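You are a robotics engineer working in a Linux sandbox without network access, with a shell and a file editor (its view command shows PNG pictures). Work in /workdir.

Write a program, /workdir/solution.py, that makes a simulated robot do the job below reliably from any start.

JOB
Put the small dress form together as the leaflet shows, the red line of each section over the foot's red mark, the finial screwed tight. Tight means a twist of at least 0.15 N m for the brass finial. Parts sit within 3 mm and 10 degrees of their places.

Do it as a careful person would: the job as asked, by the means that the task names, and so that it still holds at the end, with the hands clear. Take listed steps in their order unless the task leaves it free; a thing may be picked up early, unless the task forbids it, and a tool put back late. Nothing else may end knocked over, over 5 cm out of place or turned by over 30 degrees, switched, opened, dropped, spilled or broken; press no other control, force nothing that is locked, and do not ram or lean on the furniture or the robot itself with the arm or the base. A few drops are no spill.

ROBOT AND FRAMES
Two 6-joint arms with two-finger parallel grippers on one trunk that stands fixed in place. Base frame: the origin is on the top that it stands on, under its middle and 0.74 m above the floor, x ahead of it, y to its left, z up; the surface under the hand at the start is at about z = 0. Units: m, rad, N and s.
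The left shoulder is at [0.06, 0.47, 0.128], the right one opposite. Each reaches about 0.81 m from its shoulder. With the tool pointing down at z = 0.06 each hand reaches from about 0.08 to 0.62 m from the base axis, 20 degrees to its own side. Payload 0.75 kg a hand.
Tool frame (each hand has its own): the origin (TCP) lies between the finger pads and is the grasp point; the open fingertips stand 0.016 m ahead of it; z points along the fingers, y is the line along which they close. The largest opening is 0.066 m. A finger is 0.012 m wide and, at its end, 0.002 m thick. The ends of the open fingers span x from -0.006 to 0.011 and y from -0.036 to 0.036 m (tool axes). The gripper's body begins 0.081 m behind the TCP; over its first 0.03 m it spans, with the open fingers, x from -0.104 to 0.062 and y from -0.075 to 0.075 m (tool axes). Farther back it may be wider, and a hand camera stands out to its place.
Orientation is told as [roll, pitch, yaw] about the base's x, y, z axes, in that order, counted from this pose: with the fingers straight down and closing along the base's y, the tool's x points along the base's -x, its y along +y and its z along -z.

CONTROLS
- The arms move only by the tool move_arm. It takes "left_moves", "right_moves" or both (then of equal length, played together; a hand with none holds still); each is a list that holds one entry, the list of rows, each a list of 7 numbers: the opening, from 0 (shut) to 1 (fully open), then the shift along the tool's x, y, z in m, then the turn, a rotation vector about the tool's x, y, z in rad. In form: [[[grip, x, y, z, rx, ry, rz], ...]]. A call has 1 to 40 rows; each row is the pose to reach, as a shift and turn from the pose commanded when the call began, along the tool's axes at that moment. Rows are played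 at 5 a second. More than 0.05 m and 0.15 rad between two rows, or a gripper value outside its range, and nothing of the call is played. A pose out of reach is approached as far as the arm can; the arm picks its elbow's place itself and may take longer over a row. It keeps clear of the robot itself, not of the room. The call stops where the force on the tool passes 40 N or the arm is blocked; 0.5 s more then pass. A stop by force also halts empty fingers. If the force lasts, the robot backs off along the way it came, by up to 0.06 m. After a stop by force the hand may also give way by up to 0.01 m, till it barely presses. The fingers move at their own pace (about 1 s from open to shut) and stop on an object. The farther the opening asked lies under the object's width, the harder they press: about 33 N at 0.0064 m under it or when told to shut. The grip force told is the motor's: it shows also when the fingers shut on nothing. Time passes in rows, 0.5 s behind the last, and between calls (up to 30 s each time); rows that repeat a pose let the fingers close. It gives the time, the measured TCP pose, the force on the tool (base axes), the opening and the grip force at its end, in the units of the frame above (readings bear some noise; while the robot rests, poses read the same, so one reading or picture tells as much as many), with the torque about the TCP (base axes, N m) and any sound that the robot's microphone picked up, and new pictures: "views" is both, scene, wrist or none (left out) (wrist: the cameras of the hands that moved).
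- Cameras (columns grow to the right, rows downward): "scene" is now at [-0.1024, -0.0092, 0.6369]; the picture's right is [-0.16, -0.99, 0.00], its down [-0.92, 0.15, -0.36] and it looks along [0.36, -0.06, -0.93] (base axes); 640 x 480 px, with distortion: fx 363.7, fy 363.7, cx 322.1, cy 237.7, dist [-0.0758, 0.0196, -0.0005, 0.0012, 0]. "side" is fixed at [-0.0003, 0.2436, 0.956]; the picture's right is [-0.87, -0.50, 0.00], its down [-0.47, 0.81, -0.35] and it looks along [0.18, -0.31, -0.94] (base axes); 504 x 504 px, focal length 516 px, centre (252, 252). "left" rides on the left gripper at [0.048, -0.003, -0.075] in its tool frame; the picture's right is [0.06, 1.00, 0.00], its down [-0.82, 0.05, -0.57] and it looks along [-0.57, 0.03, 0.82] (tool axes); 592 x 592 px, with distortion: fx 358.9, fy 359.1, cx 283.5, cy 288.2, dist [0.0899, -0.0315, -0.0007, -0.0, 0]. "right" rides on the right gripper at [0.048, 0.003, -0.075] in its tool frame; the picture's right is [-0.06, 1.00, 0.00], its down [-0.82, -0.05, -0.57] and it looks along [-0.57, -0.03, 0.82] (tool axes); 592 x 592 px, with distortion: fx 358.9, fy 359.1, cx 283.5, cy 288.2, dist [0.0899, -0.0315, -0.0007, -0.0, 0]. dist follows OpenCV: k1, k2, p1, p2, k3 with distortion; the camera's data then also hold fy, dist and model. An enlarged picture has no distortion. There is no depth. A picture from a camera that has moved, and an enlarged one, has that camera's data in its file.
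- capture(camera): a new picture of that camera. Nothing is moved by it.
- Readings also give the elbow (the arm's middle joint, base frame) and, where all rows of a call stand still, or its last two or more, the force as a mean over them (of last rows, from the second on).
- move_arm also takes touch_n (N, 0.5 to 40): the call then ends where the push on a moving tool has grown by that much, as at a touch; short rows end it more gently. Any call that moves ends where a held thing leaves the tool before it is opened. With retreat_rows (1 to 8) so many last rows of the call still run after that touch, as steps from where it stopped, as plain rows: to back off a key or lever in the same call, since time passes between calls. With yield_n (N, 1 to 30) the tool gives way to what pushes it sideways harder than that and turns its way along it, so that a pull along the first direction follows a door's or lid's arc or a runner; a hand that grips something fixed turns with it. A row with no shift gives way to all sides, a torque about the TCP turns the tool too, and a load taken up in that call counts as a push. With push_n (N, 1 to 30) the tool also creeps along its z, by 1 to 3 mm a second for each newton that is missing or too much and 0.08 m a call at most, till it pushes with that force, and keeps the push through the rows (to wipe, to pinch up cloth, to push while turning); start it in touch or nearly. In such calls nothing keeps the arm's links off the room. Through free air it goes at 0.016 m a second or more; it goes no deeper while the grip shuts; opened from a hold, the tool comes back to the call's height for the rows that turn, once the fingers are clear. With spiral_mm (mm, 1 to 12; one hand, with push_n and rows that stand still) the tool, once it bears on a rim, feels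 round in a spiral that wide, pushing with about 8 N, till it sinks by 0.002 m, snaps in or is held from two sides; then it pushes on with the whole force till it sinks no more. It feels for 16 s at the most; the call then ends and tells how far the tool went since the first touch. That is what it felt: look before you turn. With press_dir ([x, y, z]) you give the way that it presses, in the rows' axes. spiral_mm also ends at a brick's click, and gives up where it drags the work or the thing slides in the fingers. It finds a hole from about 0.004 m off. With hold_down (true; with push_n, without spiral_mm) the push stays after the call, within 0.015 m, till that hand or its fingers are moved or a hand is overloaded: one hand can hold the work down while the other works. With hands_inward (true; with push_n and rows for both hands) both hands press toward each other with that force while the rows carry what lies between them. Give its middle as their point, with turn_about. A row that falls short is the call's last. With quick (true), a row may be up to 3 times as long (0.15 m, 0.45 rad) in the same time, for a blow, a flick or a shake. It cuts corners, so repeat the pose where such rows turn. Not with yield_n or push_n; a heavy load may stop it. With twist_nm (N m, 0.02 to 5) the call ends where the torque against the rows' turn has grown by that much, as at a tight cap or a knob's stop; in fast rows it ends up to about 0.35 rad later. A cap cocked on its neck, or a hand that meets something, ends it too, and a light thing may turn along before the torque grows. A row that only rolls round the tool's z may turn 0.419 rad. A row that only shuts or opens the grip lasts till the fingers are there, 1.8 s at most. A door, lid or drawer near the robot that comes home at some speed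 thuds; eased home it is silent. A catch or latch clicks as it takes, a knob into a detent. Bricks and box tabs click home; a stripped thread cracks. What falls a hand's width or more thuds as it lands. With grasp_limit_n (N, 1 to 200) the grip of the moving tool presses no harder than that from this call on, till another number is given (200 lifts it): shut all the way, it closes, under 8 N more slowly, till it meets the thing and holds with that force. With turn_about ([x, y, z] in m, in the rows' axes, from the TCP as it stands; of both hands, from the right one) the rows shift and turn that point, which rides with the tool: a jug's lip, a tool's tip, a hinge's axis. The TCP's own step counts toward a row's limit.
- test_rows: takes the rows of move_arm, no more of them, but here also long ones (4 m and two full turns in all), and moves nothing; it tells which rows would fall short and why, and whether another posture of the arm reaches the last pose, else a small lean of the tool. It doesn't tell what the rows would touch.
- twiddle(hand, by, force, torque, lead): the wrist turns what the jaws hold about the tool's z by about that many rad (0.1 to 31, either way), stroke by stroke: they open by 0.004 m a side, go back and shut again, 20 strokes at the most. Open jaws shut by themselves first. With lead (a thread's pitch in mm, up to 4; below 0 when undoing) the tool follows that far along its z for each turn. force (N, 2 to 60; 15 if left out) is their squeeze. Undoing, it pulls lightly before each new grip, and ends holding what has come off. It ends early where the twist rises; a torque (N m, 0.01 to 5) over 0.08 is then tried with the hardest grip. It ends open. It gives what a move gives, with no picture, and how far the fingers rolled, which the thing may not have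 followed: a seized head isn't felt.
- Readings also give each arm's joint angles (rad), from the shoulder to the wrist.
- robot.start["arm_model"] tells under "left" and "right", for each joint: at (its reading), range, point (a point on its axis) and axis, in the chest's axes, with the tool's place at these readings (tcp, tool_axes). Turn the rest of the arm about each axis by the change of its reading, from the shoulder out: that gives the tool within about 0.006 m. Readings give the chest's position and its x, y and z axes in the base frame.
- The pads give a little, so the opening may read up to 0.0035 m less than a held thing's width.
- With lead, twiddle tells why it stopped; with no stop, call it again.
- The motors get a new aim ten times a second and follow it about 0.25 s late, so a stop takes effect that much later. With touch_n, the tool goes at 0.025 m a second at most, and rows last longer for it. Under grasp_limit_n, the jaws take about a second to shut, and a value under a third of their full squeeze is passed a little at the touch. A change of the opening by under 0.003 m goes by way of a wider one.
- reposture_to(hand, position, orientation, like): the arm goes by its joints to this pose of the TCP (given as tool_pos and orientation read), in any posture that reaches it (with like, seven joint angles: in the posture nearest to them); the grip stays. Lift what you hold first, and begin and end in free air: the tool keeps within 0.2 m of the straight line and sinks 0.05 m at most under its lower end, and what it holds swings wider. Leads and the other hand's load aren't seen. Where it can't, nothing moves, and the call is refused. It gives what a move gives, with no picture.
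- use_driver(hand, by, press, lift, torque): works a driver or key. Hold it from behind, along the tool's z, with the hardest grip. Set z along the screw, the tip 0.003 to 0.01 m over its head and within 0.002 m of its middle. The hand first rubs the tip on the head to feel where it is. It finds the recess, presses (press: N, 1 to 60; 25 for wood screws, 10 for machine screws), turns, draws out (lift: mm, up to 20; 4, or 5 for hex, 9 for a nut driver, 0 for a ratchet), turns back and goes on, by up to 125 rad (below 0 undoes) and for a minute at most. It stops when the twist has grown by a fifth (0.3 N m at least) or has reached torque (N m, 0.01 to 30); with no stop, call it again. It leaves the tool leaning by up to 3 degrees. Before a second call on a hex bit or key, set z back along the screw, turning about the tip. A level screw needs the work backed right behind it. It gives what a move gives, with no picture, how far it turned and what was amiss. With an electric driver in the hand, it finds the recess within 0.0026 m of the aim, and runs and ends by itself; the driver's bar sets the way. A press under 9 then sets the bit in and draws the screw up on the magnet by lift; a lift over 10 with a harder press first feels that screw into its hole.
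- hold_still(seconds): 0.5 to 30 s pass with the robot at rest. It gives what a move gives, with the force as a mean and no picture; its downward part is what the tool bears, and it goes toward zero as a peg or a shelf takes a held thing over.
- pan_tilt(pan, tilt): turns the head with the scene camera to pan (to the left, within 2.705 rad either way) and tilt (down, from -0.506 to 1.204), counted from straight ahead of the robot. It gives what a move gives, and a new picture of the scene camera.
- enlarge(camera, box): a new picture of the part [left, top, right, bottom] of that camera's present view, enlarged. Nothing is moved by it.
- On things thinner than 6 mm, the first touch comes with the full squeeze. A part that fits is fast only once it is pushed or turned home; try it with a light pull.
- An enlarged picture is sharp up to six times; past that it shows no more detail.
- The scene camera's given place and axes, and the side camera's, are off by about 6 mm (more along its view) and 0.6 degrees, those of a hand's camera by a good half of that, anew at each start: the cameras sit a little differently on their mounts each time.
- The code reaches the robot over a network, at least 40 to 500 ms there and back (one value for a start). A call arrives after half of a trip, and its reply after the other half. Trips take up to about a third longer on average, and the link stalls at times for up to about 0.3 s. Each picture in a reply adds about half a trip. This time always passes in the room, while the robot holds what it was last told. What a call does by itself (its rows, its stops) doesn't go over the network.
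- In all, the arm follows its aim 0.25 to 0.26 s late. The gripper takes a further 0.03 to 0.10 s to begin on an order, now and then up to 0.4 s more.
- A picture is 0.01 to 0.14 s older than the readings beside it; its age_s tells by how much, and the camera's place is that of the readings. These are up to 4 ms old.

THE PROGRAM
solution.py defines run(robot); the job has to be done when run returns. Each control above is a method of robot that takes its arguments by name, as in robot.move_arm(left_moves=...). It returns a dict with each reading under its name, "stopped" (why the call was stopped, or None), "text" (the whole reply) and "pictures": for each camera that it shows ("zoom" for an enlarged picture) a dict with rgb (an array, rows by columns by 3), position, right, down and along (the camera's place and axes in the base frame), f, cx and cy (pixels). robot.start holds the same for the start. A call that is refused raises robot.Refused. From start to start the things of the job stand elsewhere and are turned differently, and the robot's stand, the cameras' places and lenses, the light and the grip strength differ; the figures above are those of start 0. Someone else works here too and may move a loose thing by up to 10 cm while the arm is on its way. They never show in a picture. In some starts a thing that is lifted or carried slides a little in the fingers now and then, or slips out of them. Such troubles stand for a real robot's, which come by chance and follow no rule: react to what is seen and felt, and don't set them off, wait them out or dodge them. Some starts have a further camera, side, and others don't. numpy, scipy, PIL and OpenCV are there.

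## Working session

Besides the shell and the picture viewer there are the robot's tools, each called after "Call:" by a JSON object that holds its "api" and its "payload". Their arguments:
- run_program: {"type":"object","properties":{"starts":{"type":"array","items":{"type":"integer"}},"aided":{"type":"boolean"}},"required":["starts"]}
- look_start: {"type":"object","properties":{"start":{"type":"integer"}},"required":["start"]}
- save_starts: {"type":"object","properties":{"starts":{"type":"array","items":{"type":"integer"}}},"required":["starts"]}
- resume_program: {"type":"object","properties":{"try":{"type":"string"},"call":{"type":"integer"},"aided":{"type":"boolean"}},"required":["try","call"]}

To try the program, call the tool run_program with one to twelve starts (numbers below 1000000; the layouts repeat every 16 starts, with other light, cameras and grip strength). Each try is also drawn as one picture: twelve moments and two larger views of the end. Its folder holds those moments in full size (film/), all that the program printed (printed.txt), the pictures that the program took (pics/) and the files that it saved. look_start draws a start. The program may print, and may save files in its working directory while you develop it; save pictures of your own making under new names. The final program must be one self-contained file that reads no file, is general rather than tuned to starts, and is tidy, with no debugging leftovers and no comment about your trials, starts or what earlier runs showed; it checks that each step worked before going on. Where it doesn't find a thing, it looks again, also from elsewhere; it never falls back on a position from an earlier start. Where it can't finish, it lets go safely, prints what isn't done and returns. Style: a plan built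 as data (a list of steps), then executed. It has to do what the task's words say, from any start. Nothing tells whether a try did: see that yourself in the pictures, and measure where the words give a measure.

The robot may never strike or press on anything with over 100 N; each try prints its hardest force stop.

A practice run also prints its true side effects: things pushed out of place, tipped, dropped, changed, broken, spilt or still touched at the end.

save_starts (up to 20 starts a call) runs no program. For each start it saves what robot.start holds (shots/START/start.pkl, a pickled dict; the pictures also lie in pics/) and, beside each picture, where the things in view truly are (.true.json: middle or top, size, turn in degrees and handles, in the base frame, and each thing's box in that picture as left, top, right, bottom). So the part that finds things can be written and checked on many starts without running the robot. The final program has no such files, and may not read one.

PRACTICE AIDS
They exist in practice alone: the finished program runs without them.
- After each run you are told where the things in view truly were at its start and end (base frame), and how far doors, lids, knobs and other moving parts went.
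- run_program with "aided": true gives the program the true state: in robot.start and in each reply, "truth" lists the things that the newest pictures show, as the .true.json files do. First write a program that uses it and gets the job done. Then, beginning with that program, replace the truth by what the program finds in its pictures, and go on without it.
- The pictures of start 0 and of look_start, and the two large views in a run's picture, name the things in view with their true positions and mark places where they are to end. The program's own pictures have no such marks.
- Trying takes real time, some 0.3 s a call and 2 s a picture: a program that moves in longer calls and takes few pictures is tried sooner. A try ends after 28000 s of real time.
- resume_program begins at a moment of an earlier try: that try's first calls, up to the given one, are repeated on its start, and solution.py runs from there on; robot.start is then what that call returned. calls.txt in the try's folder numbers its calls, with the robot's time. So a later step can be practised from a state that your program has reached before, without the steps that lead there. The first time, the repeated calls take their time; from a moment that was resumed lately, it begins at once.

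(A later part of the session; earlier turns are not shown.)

```bash
cd /workdir && cat src/g_arm.py src/h_hand.py src/i_room.py
```

```text
# ---------------------------------------------------------------- the arm's joints and body
# Joint angles are the same for both arms here, and poses count from the shoulder.

UPPER_ARM, ELBOW_BEND, FOREARM, WRIST_TO_TCP = np.hypot(0.3, 0.06), np.arctan2(0.06, 0.3), 0.3, 0.1998
LOWEST = np.array([-2.6, -1.7, 0.45, -2.9, 0.2, -2.9])
HIGHEST = np.array([2.6, 1.17, 3.05, 2.9, 2.16, 2.9])
OPENING = 0.066
DOWN = np.diag([-1.0, 1.0, -1.0])


def link_poses(q):
    """The poses of the upper arm, the forearm, the wrist and the tool."""
    upper = about_z(q[0]) @ about_y(q[1])
    fore = upper @ about_y(q[2])
    wrist = fore @ about_z(q[3]) @ about_y(q[4])
    elbow = upper @ [0.06, 0, 0.3]
    centre = elbow + fore[:, 2] * FOREARM
    return (pose(upper), pose(fore, elbow), pose(wrist, centre),
            pose(wrist @ about_z(q[5]), centre + wrist[:, 2] * WRIST_TO_TCP))


def tool_pose(q):
    return link_poses(q)[3]


def joints_for(T):
    """The joint angles that reach the pose, or come nearest, with the elbow up and the wrist bent forward."""
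    centre = T[:3, 3] - T[:3, 2] * WRIST_TO_TCP
    span = np.clip(norm(centre), 0.05, UPPER_ARM + FOREARM - 1e-9)
    raised = np.arccos((UPPER_ARM ** 2 + span ** 2 - FOREARM ** 2) / (2 * UPPER_ARM * span))
    bent = np.arccos((span ** 2 - UPPER_ARM ** 2 - FOREARM ** 2) / (2 * UPPER_ARM * FOREARM))
    q0, q1, q2 = heading(centre), angle_between(centre, UP) - raised - ELBOW_BEND, bent + ELBOW_BEND
    M = (about_z(q0) @ about_y(q1 + q2)).T @ T[:3, :3]
    return np.array([q0, q1, q2, heading(M[:, 2]), np.arccos(np.clip(M[2, 2], -1, 1)), np.arctan2(M[2, 1], -M[2, 0])])


def within_range(q):
    return bool(np.all(q > LOWEST) and np.all(q < HIGHEST))


def joint_axes(q):
    """Each joint's axis and a point on it."""
    upper, fore, wrist, _ = link_poses(q)
    return (np.array([UP, upper[:3, 1], upper[:3, 1], fore[:3, 2], wrist[:3, 1], wrist[:3, 2]]),
            np.array([upper[:3, 3]] * 2 + [fore[:3, 3]] + [wrist[:3, 3]] * 3))


def gravity_torques(q):
    upper, fore, wrist, tool = link_poses(q)
    masses = [(0.8, 1, apply(upper, [0.04, 0, 0.195])), (0.32, 2, apply(fore, [0, 0, 0.105])),
              (0.41, 3, apply(fore, [0, 0, 0.24])), (0.12, 4, apply(wrist, [0, 0, 0.045])),
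              (0.65, 5, apply(tool, [-0.018, 0, -0.095]))]
    axes, points = joint_axes(q)
    return sum(-9.81 * kg * np.sum(np.cross(UP, axes) * (at - points), 1) * (np.arange(6) <= last)
               for kg, last, at in masses)


class Linkage(Frame):
    """The tool as seen from the shoulder. Its unknowns are each joint's zero error and its give under load."""
    size = 12

    def __init__(self, shoulder):
        super().__init__(np.eye(4), shoulder)
        self.errors, self.read, self.q = np.zeros(12), np.zeros(6), np.zeros(6)

    def error(self, q):
        return self.errors[:6] + self.errors[6:] * gravity_torques(q)

    def nudge(self, step):
        self.errors = self.errors + step
        self.q = self.read + self.error(self.read)
        self.local = tool_pose(self.q)

    def slopes(self):
        axes, points = joint_axes(self.q)
        J = np.kron(np.eye(2), self.parent.T[:3, :3]) @ np.c_[np.cross(axes, self.local[:3, 3] - points), axes].T
        return np.c_[J, J * gravity_torques(self.read)]


def block(x, y, z):
    return Prism([(end, *x, *y) for end in z])


def pointing(azimuth, tilt):
    """The tool's axes when it leans from straight down toward the azimuth, its camera underneath."""
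    return about_z(azimuth) @ about_y(-tilt) @ DOWN


# The link that each piece rides on, its shape, and how far it keeps off things when it has to come close.
BODY = [
    (0, Shape([block((-25, 25), (-50, 50), (90, 300)), block((0, 85), (-50, 50), (275, 325))], spacing=30 * MM), 15 * MM),
    (1, Shape([block((-25, 25), (-42, 42), (-20, 90)), block((-22, 22), (-28, 28), (90, 320))], spacing=22 * MM), 12 * MM),
    (2, Shape([block((-45, 22), (-30, 30), (-15, 70))], spacing=18 * MM), 10 * MM),
    (3, Shape([block((-22, 22), (-75, 75), (-100, -81)), block((-45, 25), (-25, 25), (-135, -100)),
               block((-108, -45), (-25, 25), (-143, -103)), block((22, 62), (-18, 18), (-105, -78))],
              spacing=8 * MM), 6 * MM),
]
FINGERS = {side: Shape([Prism([(z, x0, x1, *sorted((0, side * thick))) for z, x0, x1, thick in
                               [(-81, -28, 30, 30), (-50, -28, 30, 24), (16, -6, 9, 2.5)]])], spacing=5 * MM)
           for side in (-1, 1)}
# What the robot keeps its own arms off: each pedestal, from its shoulder, and the head's mast.
PEDESTAL = Shape([Lathe([(-128, 107), (-36, 105)], power=2.7), Lathe([(-36, 66), (25, 54)])], spacing=4 * MM)
MAST = Shape([Lathe([(0, 60), (16, 60)]), block((-42, 42), (-42, 42), (0, 58)),
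              Prism([(40, -42, 22, -29, 29), (600, -182, -118, -29, 29)])], spacing=6 * MM)


# ---------------------------------------------------------------- moving a hand

class Trouble(Exception):
    """Something didn't go as planned."""


class Servos:
    """Learns how far the joints come to rest off their aims.

    Each has a droop, a give under load and a friction, and for either direction a rest that holds only near by.
    """

    def __init__(self):
        self.terms = np.c_[[0, 0.2, 0.22, 0, 0, 0], [0, 0.12, 0.04, 0.5, 0.4, 0], [0.26, 0.75, 0.4, 0.15, 0.18, 0.33],
                           np.zeros((6, 2))] * DEG
        self.P = np.tile(np.diag([0.2, 0.08, 0.15, 0.2, 0.2]) ** 2 * DEG ** 2, (6, 1, 1))

    @staticmethod
    def factors(q, ways):
        return np.c_[np.ones(6), gravity_torques(q), -ways, (1 + ways) / 2, (1 - ways) / 2]

    def lag(self, q, ways):
        return np.sum(self.terms * self.factors(q, ways), 1)

    def travel(self, kept):
        scale = np.array([1, 1, 1, kept, kept])
        self.terms *= scale
        self.P = self.P * np.outer(scale, scale) + np.diag([0.05, 0, 0, 0.2, 0.2]) ** 2 * DEG ** 2 * (1 - kept ** 2)

    def learn(self, q, ways, lag):
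        for joint, h in enumerate(self.factors(q, ways)):
            if abs(ways[joint]) == 1:
                P = self.P[joint] + np.diag(h * [0, 0, 0, 1, 1]) * (0.1 * DEG) ** 2
                gain = P @ h / (h @ P @ h + (0.03 * DEG) ** 2)
                self.terms[joint] += gain * (lag[joint] - h @ self.terms[joint])
                self.P[joint] = P - np.outer(gain, h @ P)


def between(A, B, t):
    return nudged(A, t * twist_between(A, B))


def apart(A, B, arm=0.1):
    """How far two poses differ, in m, with a turn counted at this distance."""
    twist = twist_between(A, B)
    return np.hypot(norm(twist[:3]), arm * norm(twist[3:]))


def paced(line, pace):
    """Joint angles, a set for each row, that run along the line from rest to rest."""
    poses = [tool_pose(q) for q in line]
    steps = [max(apart(A, B, 0.28) / (0.032 * pace), abs(change).max() / 0.13, 1e-9)
             for A, B, change in zip(poses, poses[1:], np.diff(line, axis=0))]
    run = np.r_[0, np.cumsum(steps)]
    speeds = np.arange(1, int(run[-1]) + 5)
    speeds = np.minimum(np.minimum(speeds, speeds[::-1]), 3)
    return np.stack([np.interp(np.cumsum(speeds) / speeds.sum() * run[-1], run, angles) for angles in line.T], 1)


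class Hand:
    SLACK = np.r_[[0.4 * MM] * 3, [0.08 * DEG] * 3]

    def __init__(self, cell, side):
        self.cell, self.side, start, add = cell, side, cell.robot.start, cell.belief.add
        self.outward = 1 if side == "left" else -1
        self.base = pose(None, start["chest position"] + np.array(start["arm_model"][side]["point"][1]))
        self.shoulder = add(Frame(self.base), np.r_[[5 * MM] * 3, [0.6 * DEG] * 3])
        self.linkage = add(Linkage(self.shoulder), np.r_[[2.0] * 6, 0, 0.07, 0.07, 0.4, 0.4, 0.4] * DEG)
        self.tool = add(Frame(np.eye(4), self.linkage), self.SLACK)
        self.mount = inverse(self.read_pose(start)) @ told_pose(start["pictures"][side])
        self.camera = add(Camera(self.mount, self.tool), np.r_[[3.5 * MM] * 3, [0.35 * DEG] * 3])
        self.servos, self.held, self.taken_at, self.opening = Servos(), None, None, OPENING
        self.grip, self.aim, self.aim_known = 1.0, self.read_pose(start), False
        self.rest = pose(DOWN, self.base[:3, 3] + [0.27, 0, 0.15])
        self.read(start)

    def read_pose(self, reply):
        R = Rotation.from_euler("xyz", reply[f"{self.side}_orientation"]).as_matrix()
        return pose(R @ DOWN, reply[f"{self.side}_tool_pos"])

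    def read(self, reply):
        self.width, self.torque = reply[f"{self.side}_grip_width"], np.array(reply[f"{self.side}_torque"])
        read = joints_for(inverse(self.base) @ self.read_pose(reply))
        kept = np.exp(-norm(read - self.linkage.read) / 0.4)
        self.linkage.read = read
        self.linkage.nudge(0)
        self.cell.belief.fade(self.tool, kept, self.SLACK)
        self.tool.local = between(np.eye(4), self.tool.local, kept)

    @property
    def q(self):
        return self.linkage.q

    @property
    def T(self):
        return self.tool.T

    def joints(self, T):
        """The true joint angles for a true pose of the tool, or None where it is out of reach."""
        q = joints_for(inverse(self.shoulder.T) @ T @ inverse(self.tool.local))
        return q if within_range(q - self.linkage.errors[:6]) and within_range(q) else None

    def line(self, A, B, step=8 * MM):
        """The joint angles along a straight line, or None where the arm can't follow it."""
        line = [self.joints(between(A, B, t)) for t in np.linspace(0, 1, int(apart(A, B) / step) + 2)]
        if all(q is not None for q in line) and abs(np.diff(line, axis=0)).max() < 0.25 + 12 * step:
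            return np.array(line)

    def pieces(self, q, opening):
        """The shape, the pose and the margin of each piece of the arm, the fingers last."""
        links = [self.shoulder.T @ T for T in link_poses(q)]
        return ([(shape, links[link], margin) for link, shape, margin in BODY]
                + [(shape, links[3] @ pose(None, (0, side * opening / 2, 0)), 2 * MM) for side, shape in FINGERS.items()])

    def aim_for(self, q, ways):
        read = q - self.linkage.error(q)
        return self.base @ tool_pose(read - self.servos.lag(read, ways))

    def lose_aim(self):
        """After a call that chose its own end, the commanded pose can only be guessed."""
        self.aim, self.aim_known = self.aim_for(self.q, np.zeros(6)), False

    def regain_aim(self):
        if not self.aim_known:
            aim = self.aim_for(self.q, np.zeros(6))
            orientation = Rotation.from_matrix(aim[:3, :3] @ DOWN).as_euler("xyz")
            like = np.insert(self.linkage.read * [-self.outward, 1, 1, -self.outward, 1, -self.outward], 2, 0)
            self.cell.call("reposture_to", hand=self.side, position=aim[:3, 3].tolist(),
                           orientation=orientation.tolist(), like=like.tolist())
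            self.aim, self.aim_known = aim, True

    def lose_load(self):
        self.cell.belief.attach(self.held, None)
        self.held.found, self.held = False, None

    def play(self, aims, **options):
        """Sends the aims as rows. Tells whether they were cut short by the twist that was asked for."""
        for part in np.array_split(aims, (len(aims) + 39) // 40):
            rows = [[self.grip, *T[:3, 3].tolist(), *turn_of(T[:3, :3]).tolist()] for T in inverse(self.aim) @ part]
            reply = self.cell.call("move_arm", **{f"{self.side}_moves": [rows]}, **options)
            self.aim = part[-1]
            stop = reply["stopped"] or "out of reach" in reply["text"] and "unable to reach a pose"
            if stop:
                self.lose_aim()
                if "torque grew" in stop:
                    return True
                if self.held and "left the tool" in stop:
                    self.lose_load()
                raise Trouble(f"the {self.side} hand was {stop}")
        return False

    def roll_to(self, angle, advance=0.0, step=0.41, **options):
        """Rolls the tool till its last joint reads the angle, and advances it along its axis meanwhile."""
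        change = angle - joints_for(inverse(self.base) @ self.aim)[5]
        shares = np.linspace(0, 1, int(abs(change) / step) + 2)[1:]
        return self.play(np.array([self.aim @ pose(about_z(change * t), UP * advance * t) for t in shares]), **options)

    def twist(self):
        """The torque against rolling on, as the mean of the last reading and a fresh one."""
        last = self.torque
        self.cell.call("hold_still", seconds=0.5)
        return -(last + self.torque) / 2 @ self.T[:3, 2]

    def follow(self, lines, pace=1.0, free=True, **options):
        """Moves along lines of true joint angles, each joint led by its friction and at last left without strain."""
        path, ways, aims = np.vstack([paced(line, pace) for line in lines]), np.zeros(6), []
        if free:
            self.servos.travel(np.exp(-norm(path[-1] - self.q) / 0.4))
        for before, q in zip([self.q, *path], path):
            ways = np.clip(ways + (q - before) / (0.04 * DEG), -1, 1)
            aims.append(self.aim_for(q, ways))
        self.play(np.array(aims + aims[-1:] * 2 + [self.aim_for(path[-1], 0 * ways)]), **options)
        if free and self.aim_known:
            goal = tool_pose(path[-1])
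            if apart(tool_pose(self.q), goal) > 6 * MM + 0.03 * norm(goal[:2, 3]) ** 2:
                self.lose_aim()
                raise Trouble(f"the {self.side} hand is held up")
            self.servos.learn(self.linkage.read, ways, self.linkage.read - joints_for(inverse(self.base) @ aims[-1]))

    def glide(self, T, pace=0.4, **options):
        """Moves straight to the pose."""
        goal, line = self.joints(T), self.line(self.T, T)
        if goal is None:
            raise Trouble(f"the {self.side} hand can't reach that far")
        if line is None and apart(self.T, T) > 30 * MM:
            raise Trouble(f"the {self.side} hand can't go straight there")
        self.follow([np.linspace(self.q, goal, 4) if line is None else line], pace, **options)

    def settle(self, T, within, tries, spot=(0, 0, 0), weights=1.0):
        """Moves straight to the pose, and again till the readings put a spot of the tool that near its place."""
        for _ in range(tries):
            miss = twist_between(self.T @ pose(None, spot), T @ pose(None, spot))
            if np.hypot(norm(miss[:3] * weights), 0.06 * norm(miss[3:])) > within:
                self.glide(T)

    def open_to(self, width):
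        self.grip, self.opening = float(np.clip(width / OPENING, 0, 1)), width or self.opening
        self.play(np.array([self.aim] * 3))


# ---------------------------------------------------------------- keeping clear

LEVERS = np.array([0.45, 0.45, 0.4, 0.15, 0.22, 0.12])  # about how far each joint moves the hand, in m a rad


def strain(q):
    """A cost that grows as joints near their ends or the arm nears a singular posture."""
    if q is None:
        return np.inf
    return np.sum(np.exp((LOWEST - q) / 0.2) + np.exp((q - HIGHEST) / 0.1))


class Room:
    """Everything that one hand has to keep off. Poses, by name, may stand in for those of things; None leaves one out."""
    FAR = 38 * MM

    def __init__(self, cell, hand, **poses):
        self.hand, self.cell = hand, cell
        solids = [(t.shape, poses.get(t.name, t.T)) for t in cell.found() if "board" not in t.name and t is not hand.held]
        solids += cell.fixtures()
        solids += [piece[:2] for other in cell.hands if other is not hand for piece in other.pieces(other.q, other.width)]
        clouds = [apply(T, shape.cloud) for shape, T in solids if T is not None]
        self.tree = cKDTree(np.vstack(clouds + [cell.clutter]), balanced_tree=False, compact_nodes=False)

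    def distance(self, X, margin):
        return self.tree.query(X, distance_upper_bound=self.FAR + margin)[0].min() - margin

    def height(self, X):
        X = X[X[:, 2] < 2 * self.FAR]
        return (X[:, 2] - self.cell.floor(X, 2 * MM)).min(initial=np.inf)

    def gap(self, q, opening, load=None, grasping=False, needed=-np.inf):
        """How much more than they must the arm and its load keep off everything, or any value under what is needed."""
        pieces = self.hand.pieces(q, opening)
        if load:
            pieces.append((load.shape, self.hand.shoulder.T @ tool_pose(q) @ load.local, 2 * MM))
        gap, clouds = self.FAR, []
        for shape, T, margin in reversed(pieces):
            X = apply(T, shape.cloud[::len(shape.cloud) // 1500 + 1])
            if grasping and shape in FINGERS.values():
                gap = min(gap, 2 * self.distance(X, margin) if self.height(X) > 0.7 * MM else -1.0)
            else:
                gap = min(gap, self.distance(X, margin), self.height(X) - margin)
            if gap < needed:
                return gap
            clouds.append(X)
        barred = self.barred(q, np.vstack(clouds[-6:-3])[::2])
        return min(gap, -barred) if barred > 0 else gap

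    def barred(self, q, X):
        """How deep points of the hand, where the readings put them, lie in the space that the robot keeps it out of."""
        hand = self.hand
        links = [hand.base @ T for T in link_poses(q - hand.linkage.error(q))]
        X = apply(links[3] @ inverse(hand.shoulder.T @ tool_pose(q)), X)
        own = [(shape, links[link], margin) for link, shape, margin in BODY[:2]]
        own += [(PEDESTAL, hand.base, 4 * MM), (MAST, np.eye(4), 4 * MM)]
        return max(solid.depth(apply(inverse(T), X)).max() + margin for shape, T, margin in own for solid in shape.solids)

    def gap_along(self, A, B, opening):
        line = self.hand.line(A, B, 18 * MM + apart(A, B) / 20)
        gap = -1.0 if line is None else self.FAR
        for q in [] if line is None else line:
            if gap > 0:
                gap = min(gap, self.gap(q, opening, grasping=True, needed=0))
        return gap

    def standoff(self, T, opening):
        """The gap that is kept on the way between the tool's pose and the best place to come from, and that place."""
        back = unit(np.cross(T[:3, 1], UP))
        back *= np.sign(back @ (T[:3, 0] * 0.1 - T[:3, 2]))
        best = (-1.0, T)
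        for rank, way in enumerate([-T[:3, 2] * 55 * MM, UP * 60 * MM, back * 50 * MM + UP * 8 * MM]):
            if best[0] < 5 * MM:
                gap = self.gap_along(T, shifted(T, way), opening) * 0.7 ** rank
                best = max(best, (gap, shifted(T, way)), key=lambda option: option[0])
        return best

    def route(self, goal, opening, load, margin):
        """Lines of joint angles to the goal that keep the margin, or at need half of it, except near their ends."""
        hand, random, share = self.hand, self.cell.random, 1.0
        ends = [(q, self.gap(q, opening, load) - 2 * MM) for q in (hand.q, goal)]

        def free(q):
            needed = min(margin, *(gap + 0.12 * norm((q - end) * LEVERS) for end, gap in ends))
            needed = min(needed, share * needed)
            return self.gap(q, opening, load, needed=needed) > needed

        def steps(a, b):
            return np.linspace(a, b, int(norm((a - b) * LEVERS) / (6 * MM + share * margin / 2)) + 2)[1:]

        def grow(tree, target):
            """Extends the nearest branch toward the target while that is free, and returns it."""
            branch = tree[norm(([branch[-1] for branch in tree] - target) * LEVERS).argmin()]
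            for q in itertools.takewhile(free, steps(branch[-1], target)):
                branch = [*branch, q]
                tree.append(branch)
            return branch

        trees, beacons = ([[hand.q]], [[goal]]), np.array([hand.q, goal, hand.joints(hand.rest)])
        for trial in range(500):
            side, spread = trial % 2, min(0.004 * trial, 0.12) * random.random() / LEVERS
            around = (random.dirichlet([1, 1, 0.6]) @ beacons if random.random() < 0.4
                      else trees[side][random.integers(len(trees[side]))][-1])
            one = grow(trees[side], np.clip(around + random.normal(0, spread), LOWEST + 0.1, HIGHEST - 0.1)
                       if trial else goal)
            other = grow(trees[1 - side], one[-1])
            if np.allclose(one[-1], other[-1]):
                way, lines = (one + other[-2::-1])[::1 - 2 * side], []
                while len(way) > 1:
                    last = next(k for k in range(len(way) - 1, 0, -1)
                                if k == 1 or all(map(free, random.permutation(steps(way[0], way[k])))))
                    lines, way = [*lines, np.linspace(way[0], way[last], 25)], way[last:]
                return lines
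            share = max(0.5, share - 0.002)
        raise Trouble(f"the {hand.side} hand has no free way")
```

```bash
cd /workdir && cat src/j_cell.py src/k_holds.py
```

```text
# ---------------------------------------------------------------- the robot and what it knows of the table

class Cell:
    def __init__(self, robot):
        self.robot, self.belief, self.random = robot, Belief(), np.random.default_rng(0)
        self.things = {name: self.belief.add(Thing(name)) for name in LOOKS}
        self.foot, self.pole = self.things["foot"], self.things["pole"]
        self.hands = [Hand(self, side) for side in ("left", "right")]
        self.head = self.belief.add(Frame(np.eye(4)))
        self.scene = self.belief.add(Camera(np.eye(4), self.head), np.r_[[7 * MM] * 3, [0.7 * DEG] * 3])
        self.lens, self.rests, self.clutter = None, None, np.zeros((0, 3))

    def call(self, control, **arguments):
        try:
            reply = getattr(self.robot, control)(**arguments)
        except self.robot.Refused as refusal:
            raise Trouble(f"{control} was refused: {refusal}") from refusal
        if "left_tool_pos" in reply:
            for hand in self.hands:
                hand.read(reply)
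        return reply

    def found(self):
        return [thing for thing in self.things.values() if thing.found]

    def riding_on(self, thing):
        """The thing and all that has been put on it."""
        return [thing] + [rider for other in self.found() if other.parent is thing for rider in self.riding_on(other)]

    def fixtures(self):
        """The shapes and poses of the robot's own posts and of the pole's rests."""
        rests = [] if self.rests is None else [(RESTS, self.things["pole board"].T @ self.rests)]
        return [(MAST, np.eye(4)), *rests] + [(PEDESTAL, hand.base) for hand in self.hands]

    def floor(self, X, grown=0.0):
        """The height of the table or of a board under each point."""
        z = np.zeros(len(X))
        for board in self.found():
            if "board" in board.name:
                z[np.all(abs(apply(inverse(board.T), X)[:, :2]) < board.shape.box[1, :2] + grown, 1)] = board.shape.height
        return z

    def flat_under(self, X):
        """The height of the floor under these points, or None if a board's edge runs there."""
        low, high = self.floor(X, -3 * MM).min(), self.floor(X, 3 * MM).max()
        return low if low == high else None

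    def hiders(self, view, thing=None):
        things = [(t.shape, t.T, 0.7 * MM) for t in self.found() if t is not thing and "board" not in t.name]
        arms = [(shape, T, margin + 2 * MM) for hand in self.hands
                for shape, T, margin in hand.pieces(hand.q, hand.width)[-2 if view.camera is hand.camera else 0:]]
        return things + arms + [(shape, T, MM) for shape, T in self.fixtures()]

    # pictures

    def aim_head(self):
        self.lens = self.call("pan_tilt", pan=0.0, tilt=1.1)["pictures"]["scene"]
        self.head.local = told_pose(self.lens)
        return View(self.lens, self.scene)

    def enlarged(self, corners):
        """The scene camera's picture between two corners, given as slopes to its axis."""
        bent = corners * (1 + self.lens["dist"][0] * np.sum(corners ** 2, 1))[:, None]
        box = bent * self.lens["f"] + [self.lens["cx"], self.lens["cy"]]
        size = np.array(self.lens["rgb"].shape[1::-1])
        box = np.clip(box + np.maximum(-box[0], 0) - np.maximum(box[1] - size, 0), 0, size)
        picture = self.call("enlarge", camera="scene", box=box.ravel().astype(int).tolist())["pictures"]["zoom"]
        self.head.local = told_pose(picture)
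        return picture

    def overview(self, columns, rows):
        """The table as the scene camera shows it, put together from so many enlarged pictures."""
        u, v = np.linspace(-0.78, 0.78, columns + 1), np.linspace(-0.3, 0.48, rows + 1)
        tiles = [self.enlarged(np.array([[u[i] - 0.02, v[k] - 0.015], [u[i + 1] + 0.02, v[k + 1] + 0.015]]))
                 for k in range(rows) for i in range(columns)]
        return View(stitched(tiles), self.scene)

    def close_up(self, *points):
        Y = apply(inverse(self.scene.T), np.array(points))
        slopes = Y[:, :2] / Y[:, 2:]
        half = np.array([4, 3]) * max(0.037, *((np.ptp(slopes, axis=0) + 0.16) / [8, 6]))
        return View(self.enlarged((slopes.min(0) + slopes.max(0)) / 2 + [-half, half]), self.scene)

    def capture(self, hand):
        return View(self.call("capture", camera=hand.side)["pictures"][hand.side], hand.camera)

    # what pictures tell

    def learn_cast(self, view):
        """Notes in what colour this picture's camera shows the bare table."""
        X = np.array(list(itertools.product(np.arange(0, 0.4, 0.015), np.arange(-0.33, 0.33, 0.015), [0])))
        X = X[(self.floor(X, 10 * MM) == 0) & view.inside(view.project(X))]
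        X = X[in_sight(X, view.eye, self.hiders(view))]
        if len(X) > 60:
            view.camera.cast = np.median(view.sample(view.raw_shades, view.project(X)), 0)

    def measure(self, view, thing, hiders, starts, extra=0.0):
        """The best fit of the thing from these starts, if it is a likely one. The extra covariance allows it more."""
        shape, prior = thing.shape, thing.T
        covariance, best = self.belief.covariance(thing, view.camera) + extra, None
        for T in starts:
            trace = view.trace(shape, T, hiders)
            if len(trace) >= 15:
                spot, extent = trace[:, 0].mean(0), norm(trace[:, 0].std(0))
                blur = (0.8 if "board" in thing.name else 0.25) * MM
                misfit, doubt = scatter(T, blur, blur / extent, T @ pose(None, spot)), widest(covariance, T[:3, :3] @ spot)
                if doubt * view.scale(apply(T, spot)) > 2:
                    T, _ = view.slide(T, trace, min(3 * doubt, 0.1), 0.7 * MM + doubt / 12,
                                      patches(view, thing, T) if doubt > 8 * MM else ())
                fit = view.fit(shape, T, prior, covariance + misfit, hiders, (8, 5, 3, 2, 1.3, 1.3)[2 * (doubt < MM):])
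                miss, soften = twist_between(prior, fit.T), np.linalg.inv(np.eye(6) + fit.weight @ misfit)
                likely = fit.count >= 15 and miss @ np.linalg.solve(covariance + misfit, miss) < 40
                if likely and fit.share > (best.share if best else 0.45):
                    best = Sighting(fit.T, soften @ fit.weight, soften @ fit.pull, fit.share, fit.count)
        return best

    def sight(self, view, thing, upset=None):
        """Measures the thing where it is believed to be. Tells whether it is there, or None if it isn't in sight.

        An upset, as the arguments of scatter, is how far it may be off after all. It counts if it fits clearly better.
        """
        T, hiders = thing.T, self.hiders(view, thing)
        best = self.measure(view, thing, hiders, [T])
        if upset and not (best and best.share > 0.8):
            _, tilts, about = upset
            steps = [k for k in itertools.product(*(range(-2, 3) if t > 8 * DEG else [0] for t in tilts)) if norm(k) <= 2]
            starts = [about @ pose(turn(tilts * k)) @ inverse(about) @ T for k in steps]
            other = self.measure(view, thing, hiders, starts, scatter(T, *upset))
            share, count = (best.share + 0.08, 0.7 * best.count) if best else (0.5, 0)
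            if other and other.share > share and other.count > count:
                best = other
                self.belief.loosen(thing, *upset)
        if not best:
            shown, whole = (len(view.trace(thing.shape, T, some)) for some in (hiders, ()))
            return False if view.inside(view.project(thing.middle)) and shown > max(15, 0.4 * whole) else None
        self.belief.fuse(thing, view.camera, best.T, best.weight, best.pull)
        if len(thing.shape.red):
            self.check_front(view, thing, hiders)
        return True

    def check_front(self, view, thing, hiders):
        """Adds up the evidence for the side that the red line is on, and turns the thing round if it is against."""
        ahead, behind = (red_vote(view, thing.shape, T, hiders) for T in (thing.T, thing.T @ HALF_TURN))
        thing.front = min(thing.front + ahead - behind, 100)
        if thing.front < -10 and not any(other.parent is thing for other in self.things.values()):
            thing.local, thing.front = thing.local @ HALF_TURN, -thing.front
            self.belief.fade(thing, 0)
            self.belief.loosen(thing, 4 * MM, 4 * DEG, pose(None, thing.middle))
            self.sight(view, thing)

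    def look(self, view, things):
        """Measures all these things that the picture shows, and returns those that are missing from it."""
        return [thing for thing in things if thing.name != "leaflet" and self.sight(view, thing) is False]

    def place(self, view, thing, T):
        """Starts afresh with the thing lying where the picture shows it."""
        self.belief.put(thing, T)
        self.belief.loosen(thing, 20 * MM, 10 * DEG, pose(None, thing.middle))
        sighting = view.fit(thing.shape, T, T, self.belief.covariance(thing, view.camera), self.hiders(view, thing), (2, 1.3))
        misfit = scatter(T, *((0.01, 0.1) if thing.name == "leaflet" else (0.5 * MM, 2 * DEG)), T)
        self.belief.fuse(thing, view.camera, sighting.T, np.linalg.solve(np.eye(6) + sighting.weight @ misfit, sighting.weight))
        thing.found = True

    def even_floor(self, thing):
        """The height of the floor if the thing stands upright where that is even, else None."""
        T, cloud = thing.T, thing.shape.cloud
        if angle_between(T[:3, 2], UP) < 15 * DEG:
            return 0.0 if thing.name in FLAT else self.flat_under(apply(T, cloud[cloud[:, 2] < MM]))

    def leaning(self, thing):
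        """The upset of a thing that may lean on a board's edge in another way than is believed."""
        tilt = 11 if self.even_floor(thing) is None else 2
        return 3 * MM, np.array([tilt, tilt, 8]) * DEG, pose(None, thing.middle)

    def ground(self, *things):
        """Takes in that loose things rest on the floor, and that those which stand where it is even stand level."""
        for thing in sorted(things, key=lambda thing: thing.name not in FLAT):
            if thing.found and thing.parent is None and thing is not self.pole:
                T, X, z = thing.T, apply(thing.T, thing.shape.cloud), self.even_floor(thing)
                if z is not None:
                    self.belief.pin(thing, None, pose(swing(T[:3, 2], UP) @ T[:3, :3], [*T[:2, 3], z]),
                                    [1, 1, 0.3 * MM], [0.3 * DEG, 0.3 * DEG, 10], pose(None, T[:3, 3]))
                else:
                    self.belief.pin(thing, None, shifted(T, -UP * (X[:, 2] - self.floor(X)).min()),
                                    [1, 1, 4 * MM], 10, pose(None, thing.middle))

    def slack(self, view):
        """The covariance that the camera's error adds to a pose."""
        covariance = self.belief.covariance(view.camera)
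        return lambda T: lever(T[:3, 3] - view.eye) @ covariance @ lever(T[:3, 3] - view.eye).T

    def options(self, view, thing):
        """Likeness, pose and middle of the thing wherever it may be and no other thing is."""
        if thing not in view.maps:
            view.maps[thing] = [(score, T, apply(T, thing.shape.middle))
                                for score, T in candidates(view, thing, self.hiders(view, thing), self.slack(view))]
        taken = [other.middle for other in self.found() if other.looks is thing.looks]
        return [option for option in view.maps[thing] if all(norm((option[2] - at)[:2]) > 22 * MM for at in taken)]

    def best_option(self, view, thing):
        """The likeliest pose that leaves the lost things which look like this one their own places."""
        rivals = [self.options(view, other) for other in self.things.values()
                  if other.looks is thing.looks and other is not thing and not other.found]

        def merit(option):
            return option[0] + sum(max([0.45] + [score for score, _, at in rival if norm((at - option[2])[:2]) > 22 * MM])
                                   for rival in rivals)

        return max(self.options(view, thing), key=merit, default=(0.0, None))[:2]

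    def find(self, view, thing):
        """Searches the picture for the thing; a small or doubtful one is looked at again from close up."""
        thing.found, thing.front = False, 0.0
        score, T = self.best_option(view, thing)
        if score > 0.3 and view.camera is self.scene and thing.name not in (*FLAT, "pole"):
            if score < 0.8 or not len(thing.shape.red):
                middle = apply(T, thing.shape.middle)
                view = self.close_up(middle)
                near = [option[:2] for option in self.options(view, thing) if norm((option[2] - middle)[:2]) < 30 * MM]
                score, T = max([refined(view, thing, T, self.hiders(view, thing), self.slack(view)), *near],
                               key=lambda option: option[0])
        if score > (0.25 if thing.name == "leaflet" else 0.5):
            self.place(view, thing, T)
            if score < 0.8 and thing.name not in (*FLAT, "pole"):
                self.sight(view, thing, self.leaning(thing))

    def find_clutter(self, view):
        """Notes large coloured patches that are none of the things, as heaps to keep off."""
        step = 8 * MM
        grid = np.stack(np.meshgrid(np.arange(0, 0.66, step), np.arange(-0.66, 0.66, step), [0.01]), -1)[:, :, 0]
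        pixels = view.project(grid)
        coloured = (norm(view.sample(view.shades, pixels)[..., 1:]) > 0.25) & view.inside(pixels)
        coloured &= self.floor(grid.reshape(-1, 3), 15 * MM).reshape(coloured.shape) == 0
        heaps = cv2.morphologyEx(coloured.astype(np.uint8), cv2.MORPH_OPEN, np.ones((9, 9), np.uint8))
        near = cv2.dilate(heaps, np.ones((11, 11), np.uint8))
        spots = grid[(near > 0) & coloured]
        spots = spots[in_sight(spots, view.eye, self.hiders(view))]
        self.clutter = np.vstack([spots + UP * rise for rise in (0, 0.015, 0.03)])


# ---------------------------------------------------------------- choosing holds

@dataclass
class Grip:
    """How a thing may be held. A place is a height on its axis and how far ahead of the TCP that lies, in mm.

    Angles are the tool's to that axis, in degrees: the best and the flattest for fitting the thing, and all to try.
    """
    places: tuple
    spins: range
    best_angle: float
    flattest: float = 70
    angles: tuple = (0, 15, 30, 45, 56, 62, 75, 90, 110, 130, -15, -30, -45, -56)


ANY_SPIN, ACROSS = range(0, 360, 15), range(0, 360, 180)
GRIPS = {
    "pole": Grip(((130, 3), (130, 11)), range(0, 360, 90), 66, 70, (56, 62, 68, 75, 90, 105, -50, -60, -75, -90)),
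    "column": Grip(((19, 4), (19, 10)), ANY_SPIN, 58),
    "hip": Grip(((23, 2), (27, 5), (37, 5)), ACROSS, 58),
    "waist": Grip(((22, 2), (26, 5), (36, 5)), ACROSS, 56),
    "bust": Grip(((26, 2), (30, 5), (37, 5)), ACROSS, 50),
    "neck": Grip(((11, 4), (11, 10)), ANY_SPIN, 30),
    "plate": Grip(((5, 5), (5, 11), (5, 15)), ANY_SPIN, 15),
    "finial": Grip(((16.5, 2.5), (16.5, 7), (16.5, 11)), ANY_SPIN, 0, 1),
}


class Hold:
    """A hand and its tool's pose in the frame of a thing, with the costs of that for fitting and for carrying it."""

    def __init__(self, hand, grasp, width, cost=0.0, shakiness=0.0):
        self.hand, self.grasp, self.width, self.cost, self.shakiness = hand, grasp, width, cost, shakiness
        self.opening = min(OPENING, width + 18 * MM)

    def strain(self, T, rise):
        """The joints' cost of holding the thing at T and of rising with it."""
        tool = T @ self.grasp
        low = strain(self.hand.joints(tool))
        return low if low == np.inf else low + strain(self.hand.joints(shifted(tool, UP * rise)))

    def risk(self, room, T, rise):
        """The cost of how close to other things that takes the hand, coming or going empty included."""
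        tool = T @ self.grasp
        gap = room.gap_along(tool, shifted(tool, UP * rise), self.width)
        gap = min(gap, room.standoff(tool, self.opening)[0]) if gap > 0 else gap
        return 3 * np.exp(-gap / (4 * MM)) if gap > 0 else np.inf


def holds_of(thing, hands, grip):
    cloud, holds = thing.shape.cloud, []
    for spin, angle, (rank, (height, pad)) in itertools.product(grip.spins, grip.angles, enumerate(grip.places)):
        R = pointing(spin * DEG, angle * DEG)
        across = cloud[abs(cloud[:, 2] - height * MM) < 10 * MM] @ R[:, 1]
        grasp = pose(R, (UP * height - R[:, 2] * pad) * MM + R[:, 1] * (across.min() + across.max()) / 2)
        if abs(angle) < 65:
            grasp[2, 3] += max(0, 1.7 * MM - apply(grasp, FINGERS[1].cloud)[:, 2].min())
        holds += [Hold(hand, grasp, np.ptp(across), abs(angle - grip.best_angle) / 60 + 0.4 * rank, 0.8 * rank)
                  for hand in hands]
    return holds


def cheapest(options, further, count):
    """The first few options (cost, ...) in order whose further cost, which is slow to reckon, is finite; the best first."""
    chosen = []
    for cost, *option in sorted(options, key=lambda option: option[0]):
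        if cost == np.inf or len(chosen) == count:
            break
        cost += further(*option)
        if cost < np.inf:
            chosen.append((cost, *option))
    return sorted(chosen, key=lambda option: option[0])


class Chooser:
    """Finds a hold that takes a thing to one of its goals, or first to a spot from where another hold can."""
    LIFT = 40 * MM

    def __init__(self, cell, thing, lift=LIFT, **poses):
        self.cell, self.thing, self.lift = cell, thing, lift
        self.rooms = {hand: Room(cell, hand, **{**poses, thing.name: None}) for hand in cell.hands}
        self.holds, self.risks = holds_of(thing, cell.hands, GRIPS[thing.name]), {}

    def risk(self, hold, T, rise):
        key = hold, T.tobytes()
        if key not in self.risks:
            self.risks[key] = hold.risk(self.rooms[hold.hand], T, rise)
        return self.risks[key]

    def taking(self, hold):
        """The cost of a hold where the thing lies. Those like one that has failed cost more, and at last are given up."""
        failed = sum(hand is hold.hand and apart(grasp, hold.grasp) < 45 * MM for hand, grasp in self.thing.failed)
        return hold.strain(self.thing.T, self.lift) + hold.shakiness + (1.5 * failed if failed < 3 else np.inf)

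    def givings(self, goals, rise):
        return [(hold.cost + hold.strain(goal, rise), hold, goal) for hold in self.holds for goal in goals
                if hold.grasp[2, 2] < -np.cos(GRIPS[self.thing.name].flattest * DEG)]

    def cost_of_taking(self, T):
        """The cost of the best of a sample of holds, were the thing to lie at T."""
        holds = [hold for hold in self.holds if (T @ hold.grasp)[2, 2] < -np.cos(66 * DEG)]
        sample = np.random.default_rng(0).permutation(holds)[:120]
        options = cheapest([(hold.strain(T, self.lift) + hold.shakiness, hold) for hold in sample],
                           lambda hold: self.risk(hold, T, self.lift), 4)
        return options[0][0] if options else np.inf

    def direct(self, givings, rise):
        taking = {hold: self.taking(hold) for hold in {option[1] for option in givings if option[0] < np.inf}}
        options = [(cost + taking[hold], hold, goal) for cost, hold, goal in givings if hold in taking]

        def risk(hold, goal):
            first = self.risk(hold, self.thing.T, self.lift)
            return first if first == np.inf else first + self.risk(hold, goal, rise)

        return cheapest(options, risk, 10)

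    def from_above(self):
        """The best hold along the thing's axis for turning it where it is."""
        options = self.direct(self.givings([self.thing.T], 0), 0)
        if not options:
            raise Trouble(f"neither hand can come at the {self.thing.name} from above")
        return options[0][1]

    def spots(self):
        """The cost and the place of free and even spots."""
        cell, room = self.cell, self.rooms[self.cell.hands[0]]
        ring = np.array([level(a) for a in np.arange(12) * np.pi / 6]) * (self.thing.shape.box[1, 0] + 8 * MM)
        spots = []
        for x, y in itertools.product(np.arange(0.08, 0.4, 0.02), np.arange(-0.32, 0.33, 0.02)):
            z = cell.flat_under(ring + [x, y, 0])
            free = room.tree.query([x, y, 15 * MM])[0] - ring[0, 0]
            if z is not None and free > 15 * MM:
                away = norm(self.thing.middle[:2] - [x, y])
                spots.append((np.exp(-free / 0.04) + away / 0.6, np.array([x, y, z])))
        chosen = []
        for cost, spot in sorted(spots, key=lambda option: option[0]):
            if all(norm(spot - other) > 55 * MM for _, other in chosen):
                chosen.append((cost, spot))
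        return chosen

    def rest_poses(self, hold, tilt, spots):
        """The cost and the pose for the ways in which a hold can put the thing down at this tilt."""
        shape, poses = self.thing.shape, []
        for side in (0, np.pi)[:1 + (tilt != 0)]:
            R = about_x(tilt * DEG) @ about_z(side - heading(hold.grasp[:3, 1]))
            offset = R @ shape.middle * [1, 1, 0] + UP * (shape.cloud @ R[2]).min()
            if (R @ hold.grasp[:3, 2])[2] < -np.cos(66 * DEG):
                poses += [(cost, pose(about_z(yaw), spot) @ pose(R, -offset))
                          for cost, spot in spots for yaw in np.arange(12) * np.pi / 6]
        return [(cost + hold.strain(T, self.LIFT), T) for cost, T in poses]

    def by_way_of(self, tilt, seconds):
        """Holds and rest poses at this tilt from which one of the second holds, if any are given, can go on."""
        spots = self.spots()
        usable = [hold for hold in self.holds if self.rest_poses(hold, tilt, spots[:1])]
        firsts = [option for hand in self.cell.hands for option in cheapest(
            [(self.taking(hold) + abs(hold.grasp[2, 2] + 1) / 2, hold) for hold in usable if hold.hand is hand],
            lambda hold: self.risk(hold, self.thing.T, self.lift), 12)[:3]]
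        options = []
        for first_cost, hold in firsts:
            for cost, T in self.rest_poses(hold, tilt, spots):
                if cost < np.inf:
                    nexts = [(more + second.strain(T, self.LIFT), second) for more, second in seconds] or [(0, hold)]
                    options += [(first_cost + cost + more, hold, T, second)
                                for more, second in sorted(nexts, key=lambda option: option[0])[:2]]

        def risk(hold, T, second):
            last = self.risk(second, T, self.LIFT)
            return last if last == np.inf else last + self.risk(hold, T, self.LIFT)

        return cheapest(options, risk, 10)

    def choose(self, goals, rise, fair):
        """A hold, if there is one, and the pose to put the thing down in unless it can go to a goal at a fair cost."""
        givings = self.givings(goals, rise)
        direct = self.direct(givings, rise)
        if direct and direct[0][0] < fair:
            return direct[0][1], None
        seconds = [option[:2] for hand in self.cell.hands for option in cheapest(
            [option for option in givings if option[1].hand is hand], lambda hold, goal: self.risk(hold, goal, rise), 8)[:4]]
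        if not seconds:
            raise Trouble(f"neither hand can bring the {self.thing.name} to its place")
        tilts, leaning = self.thing.looks.tilts, angle_between(self.thing.T[:3, 2], UP) / DEG
        staged = self.by_way_of(tilts[0], seconds)
        if direct and (not staged or direct[0][0] < staged[0][0] + 1):
            return direct[0][1], None
        steep = [(0, hold) for hold in self.holds if hold.hand is min(seconds, key=lambda option: option[0])[1].hand
                 and hold.grasp[2, 2] < -0.99 and not hold.shakiness]
        if steep and not staged:
            staged = self.by_way_of(tilts[0], steep[::len(steep) // 6 + 1])
        for tilt in tilts[1:]:
            if not staged and 0 < tilt < leaning + 20 and not len(self.thing.shape.red):
                staged = self.by_way_of(tilt, [])
        return staged[0][1:3] if staged else (None, None)
```

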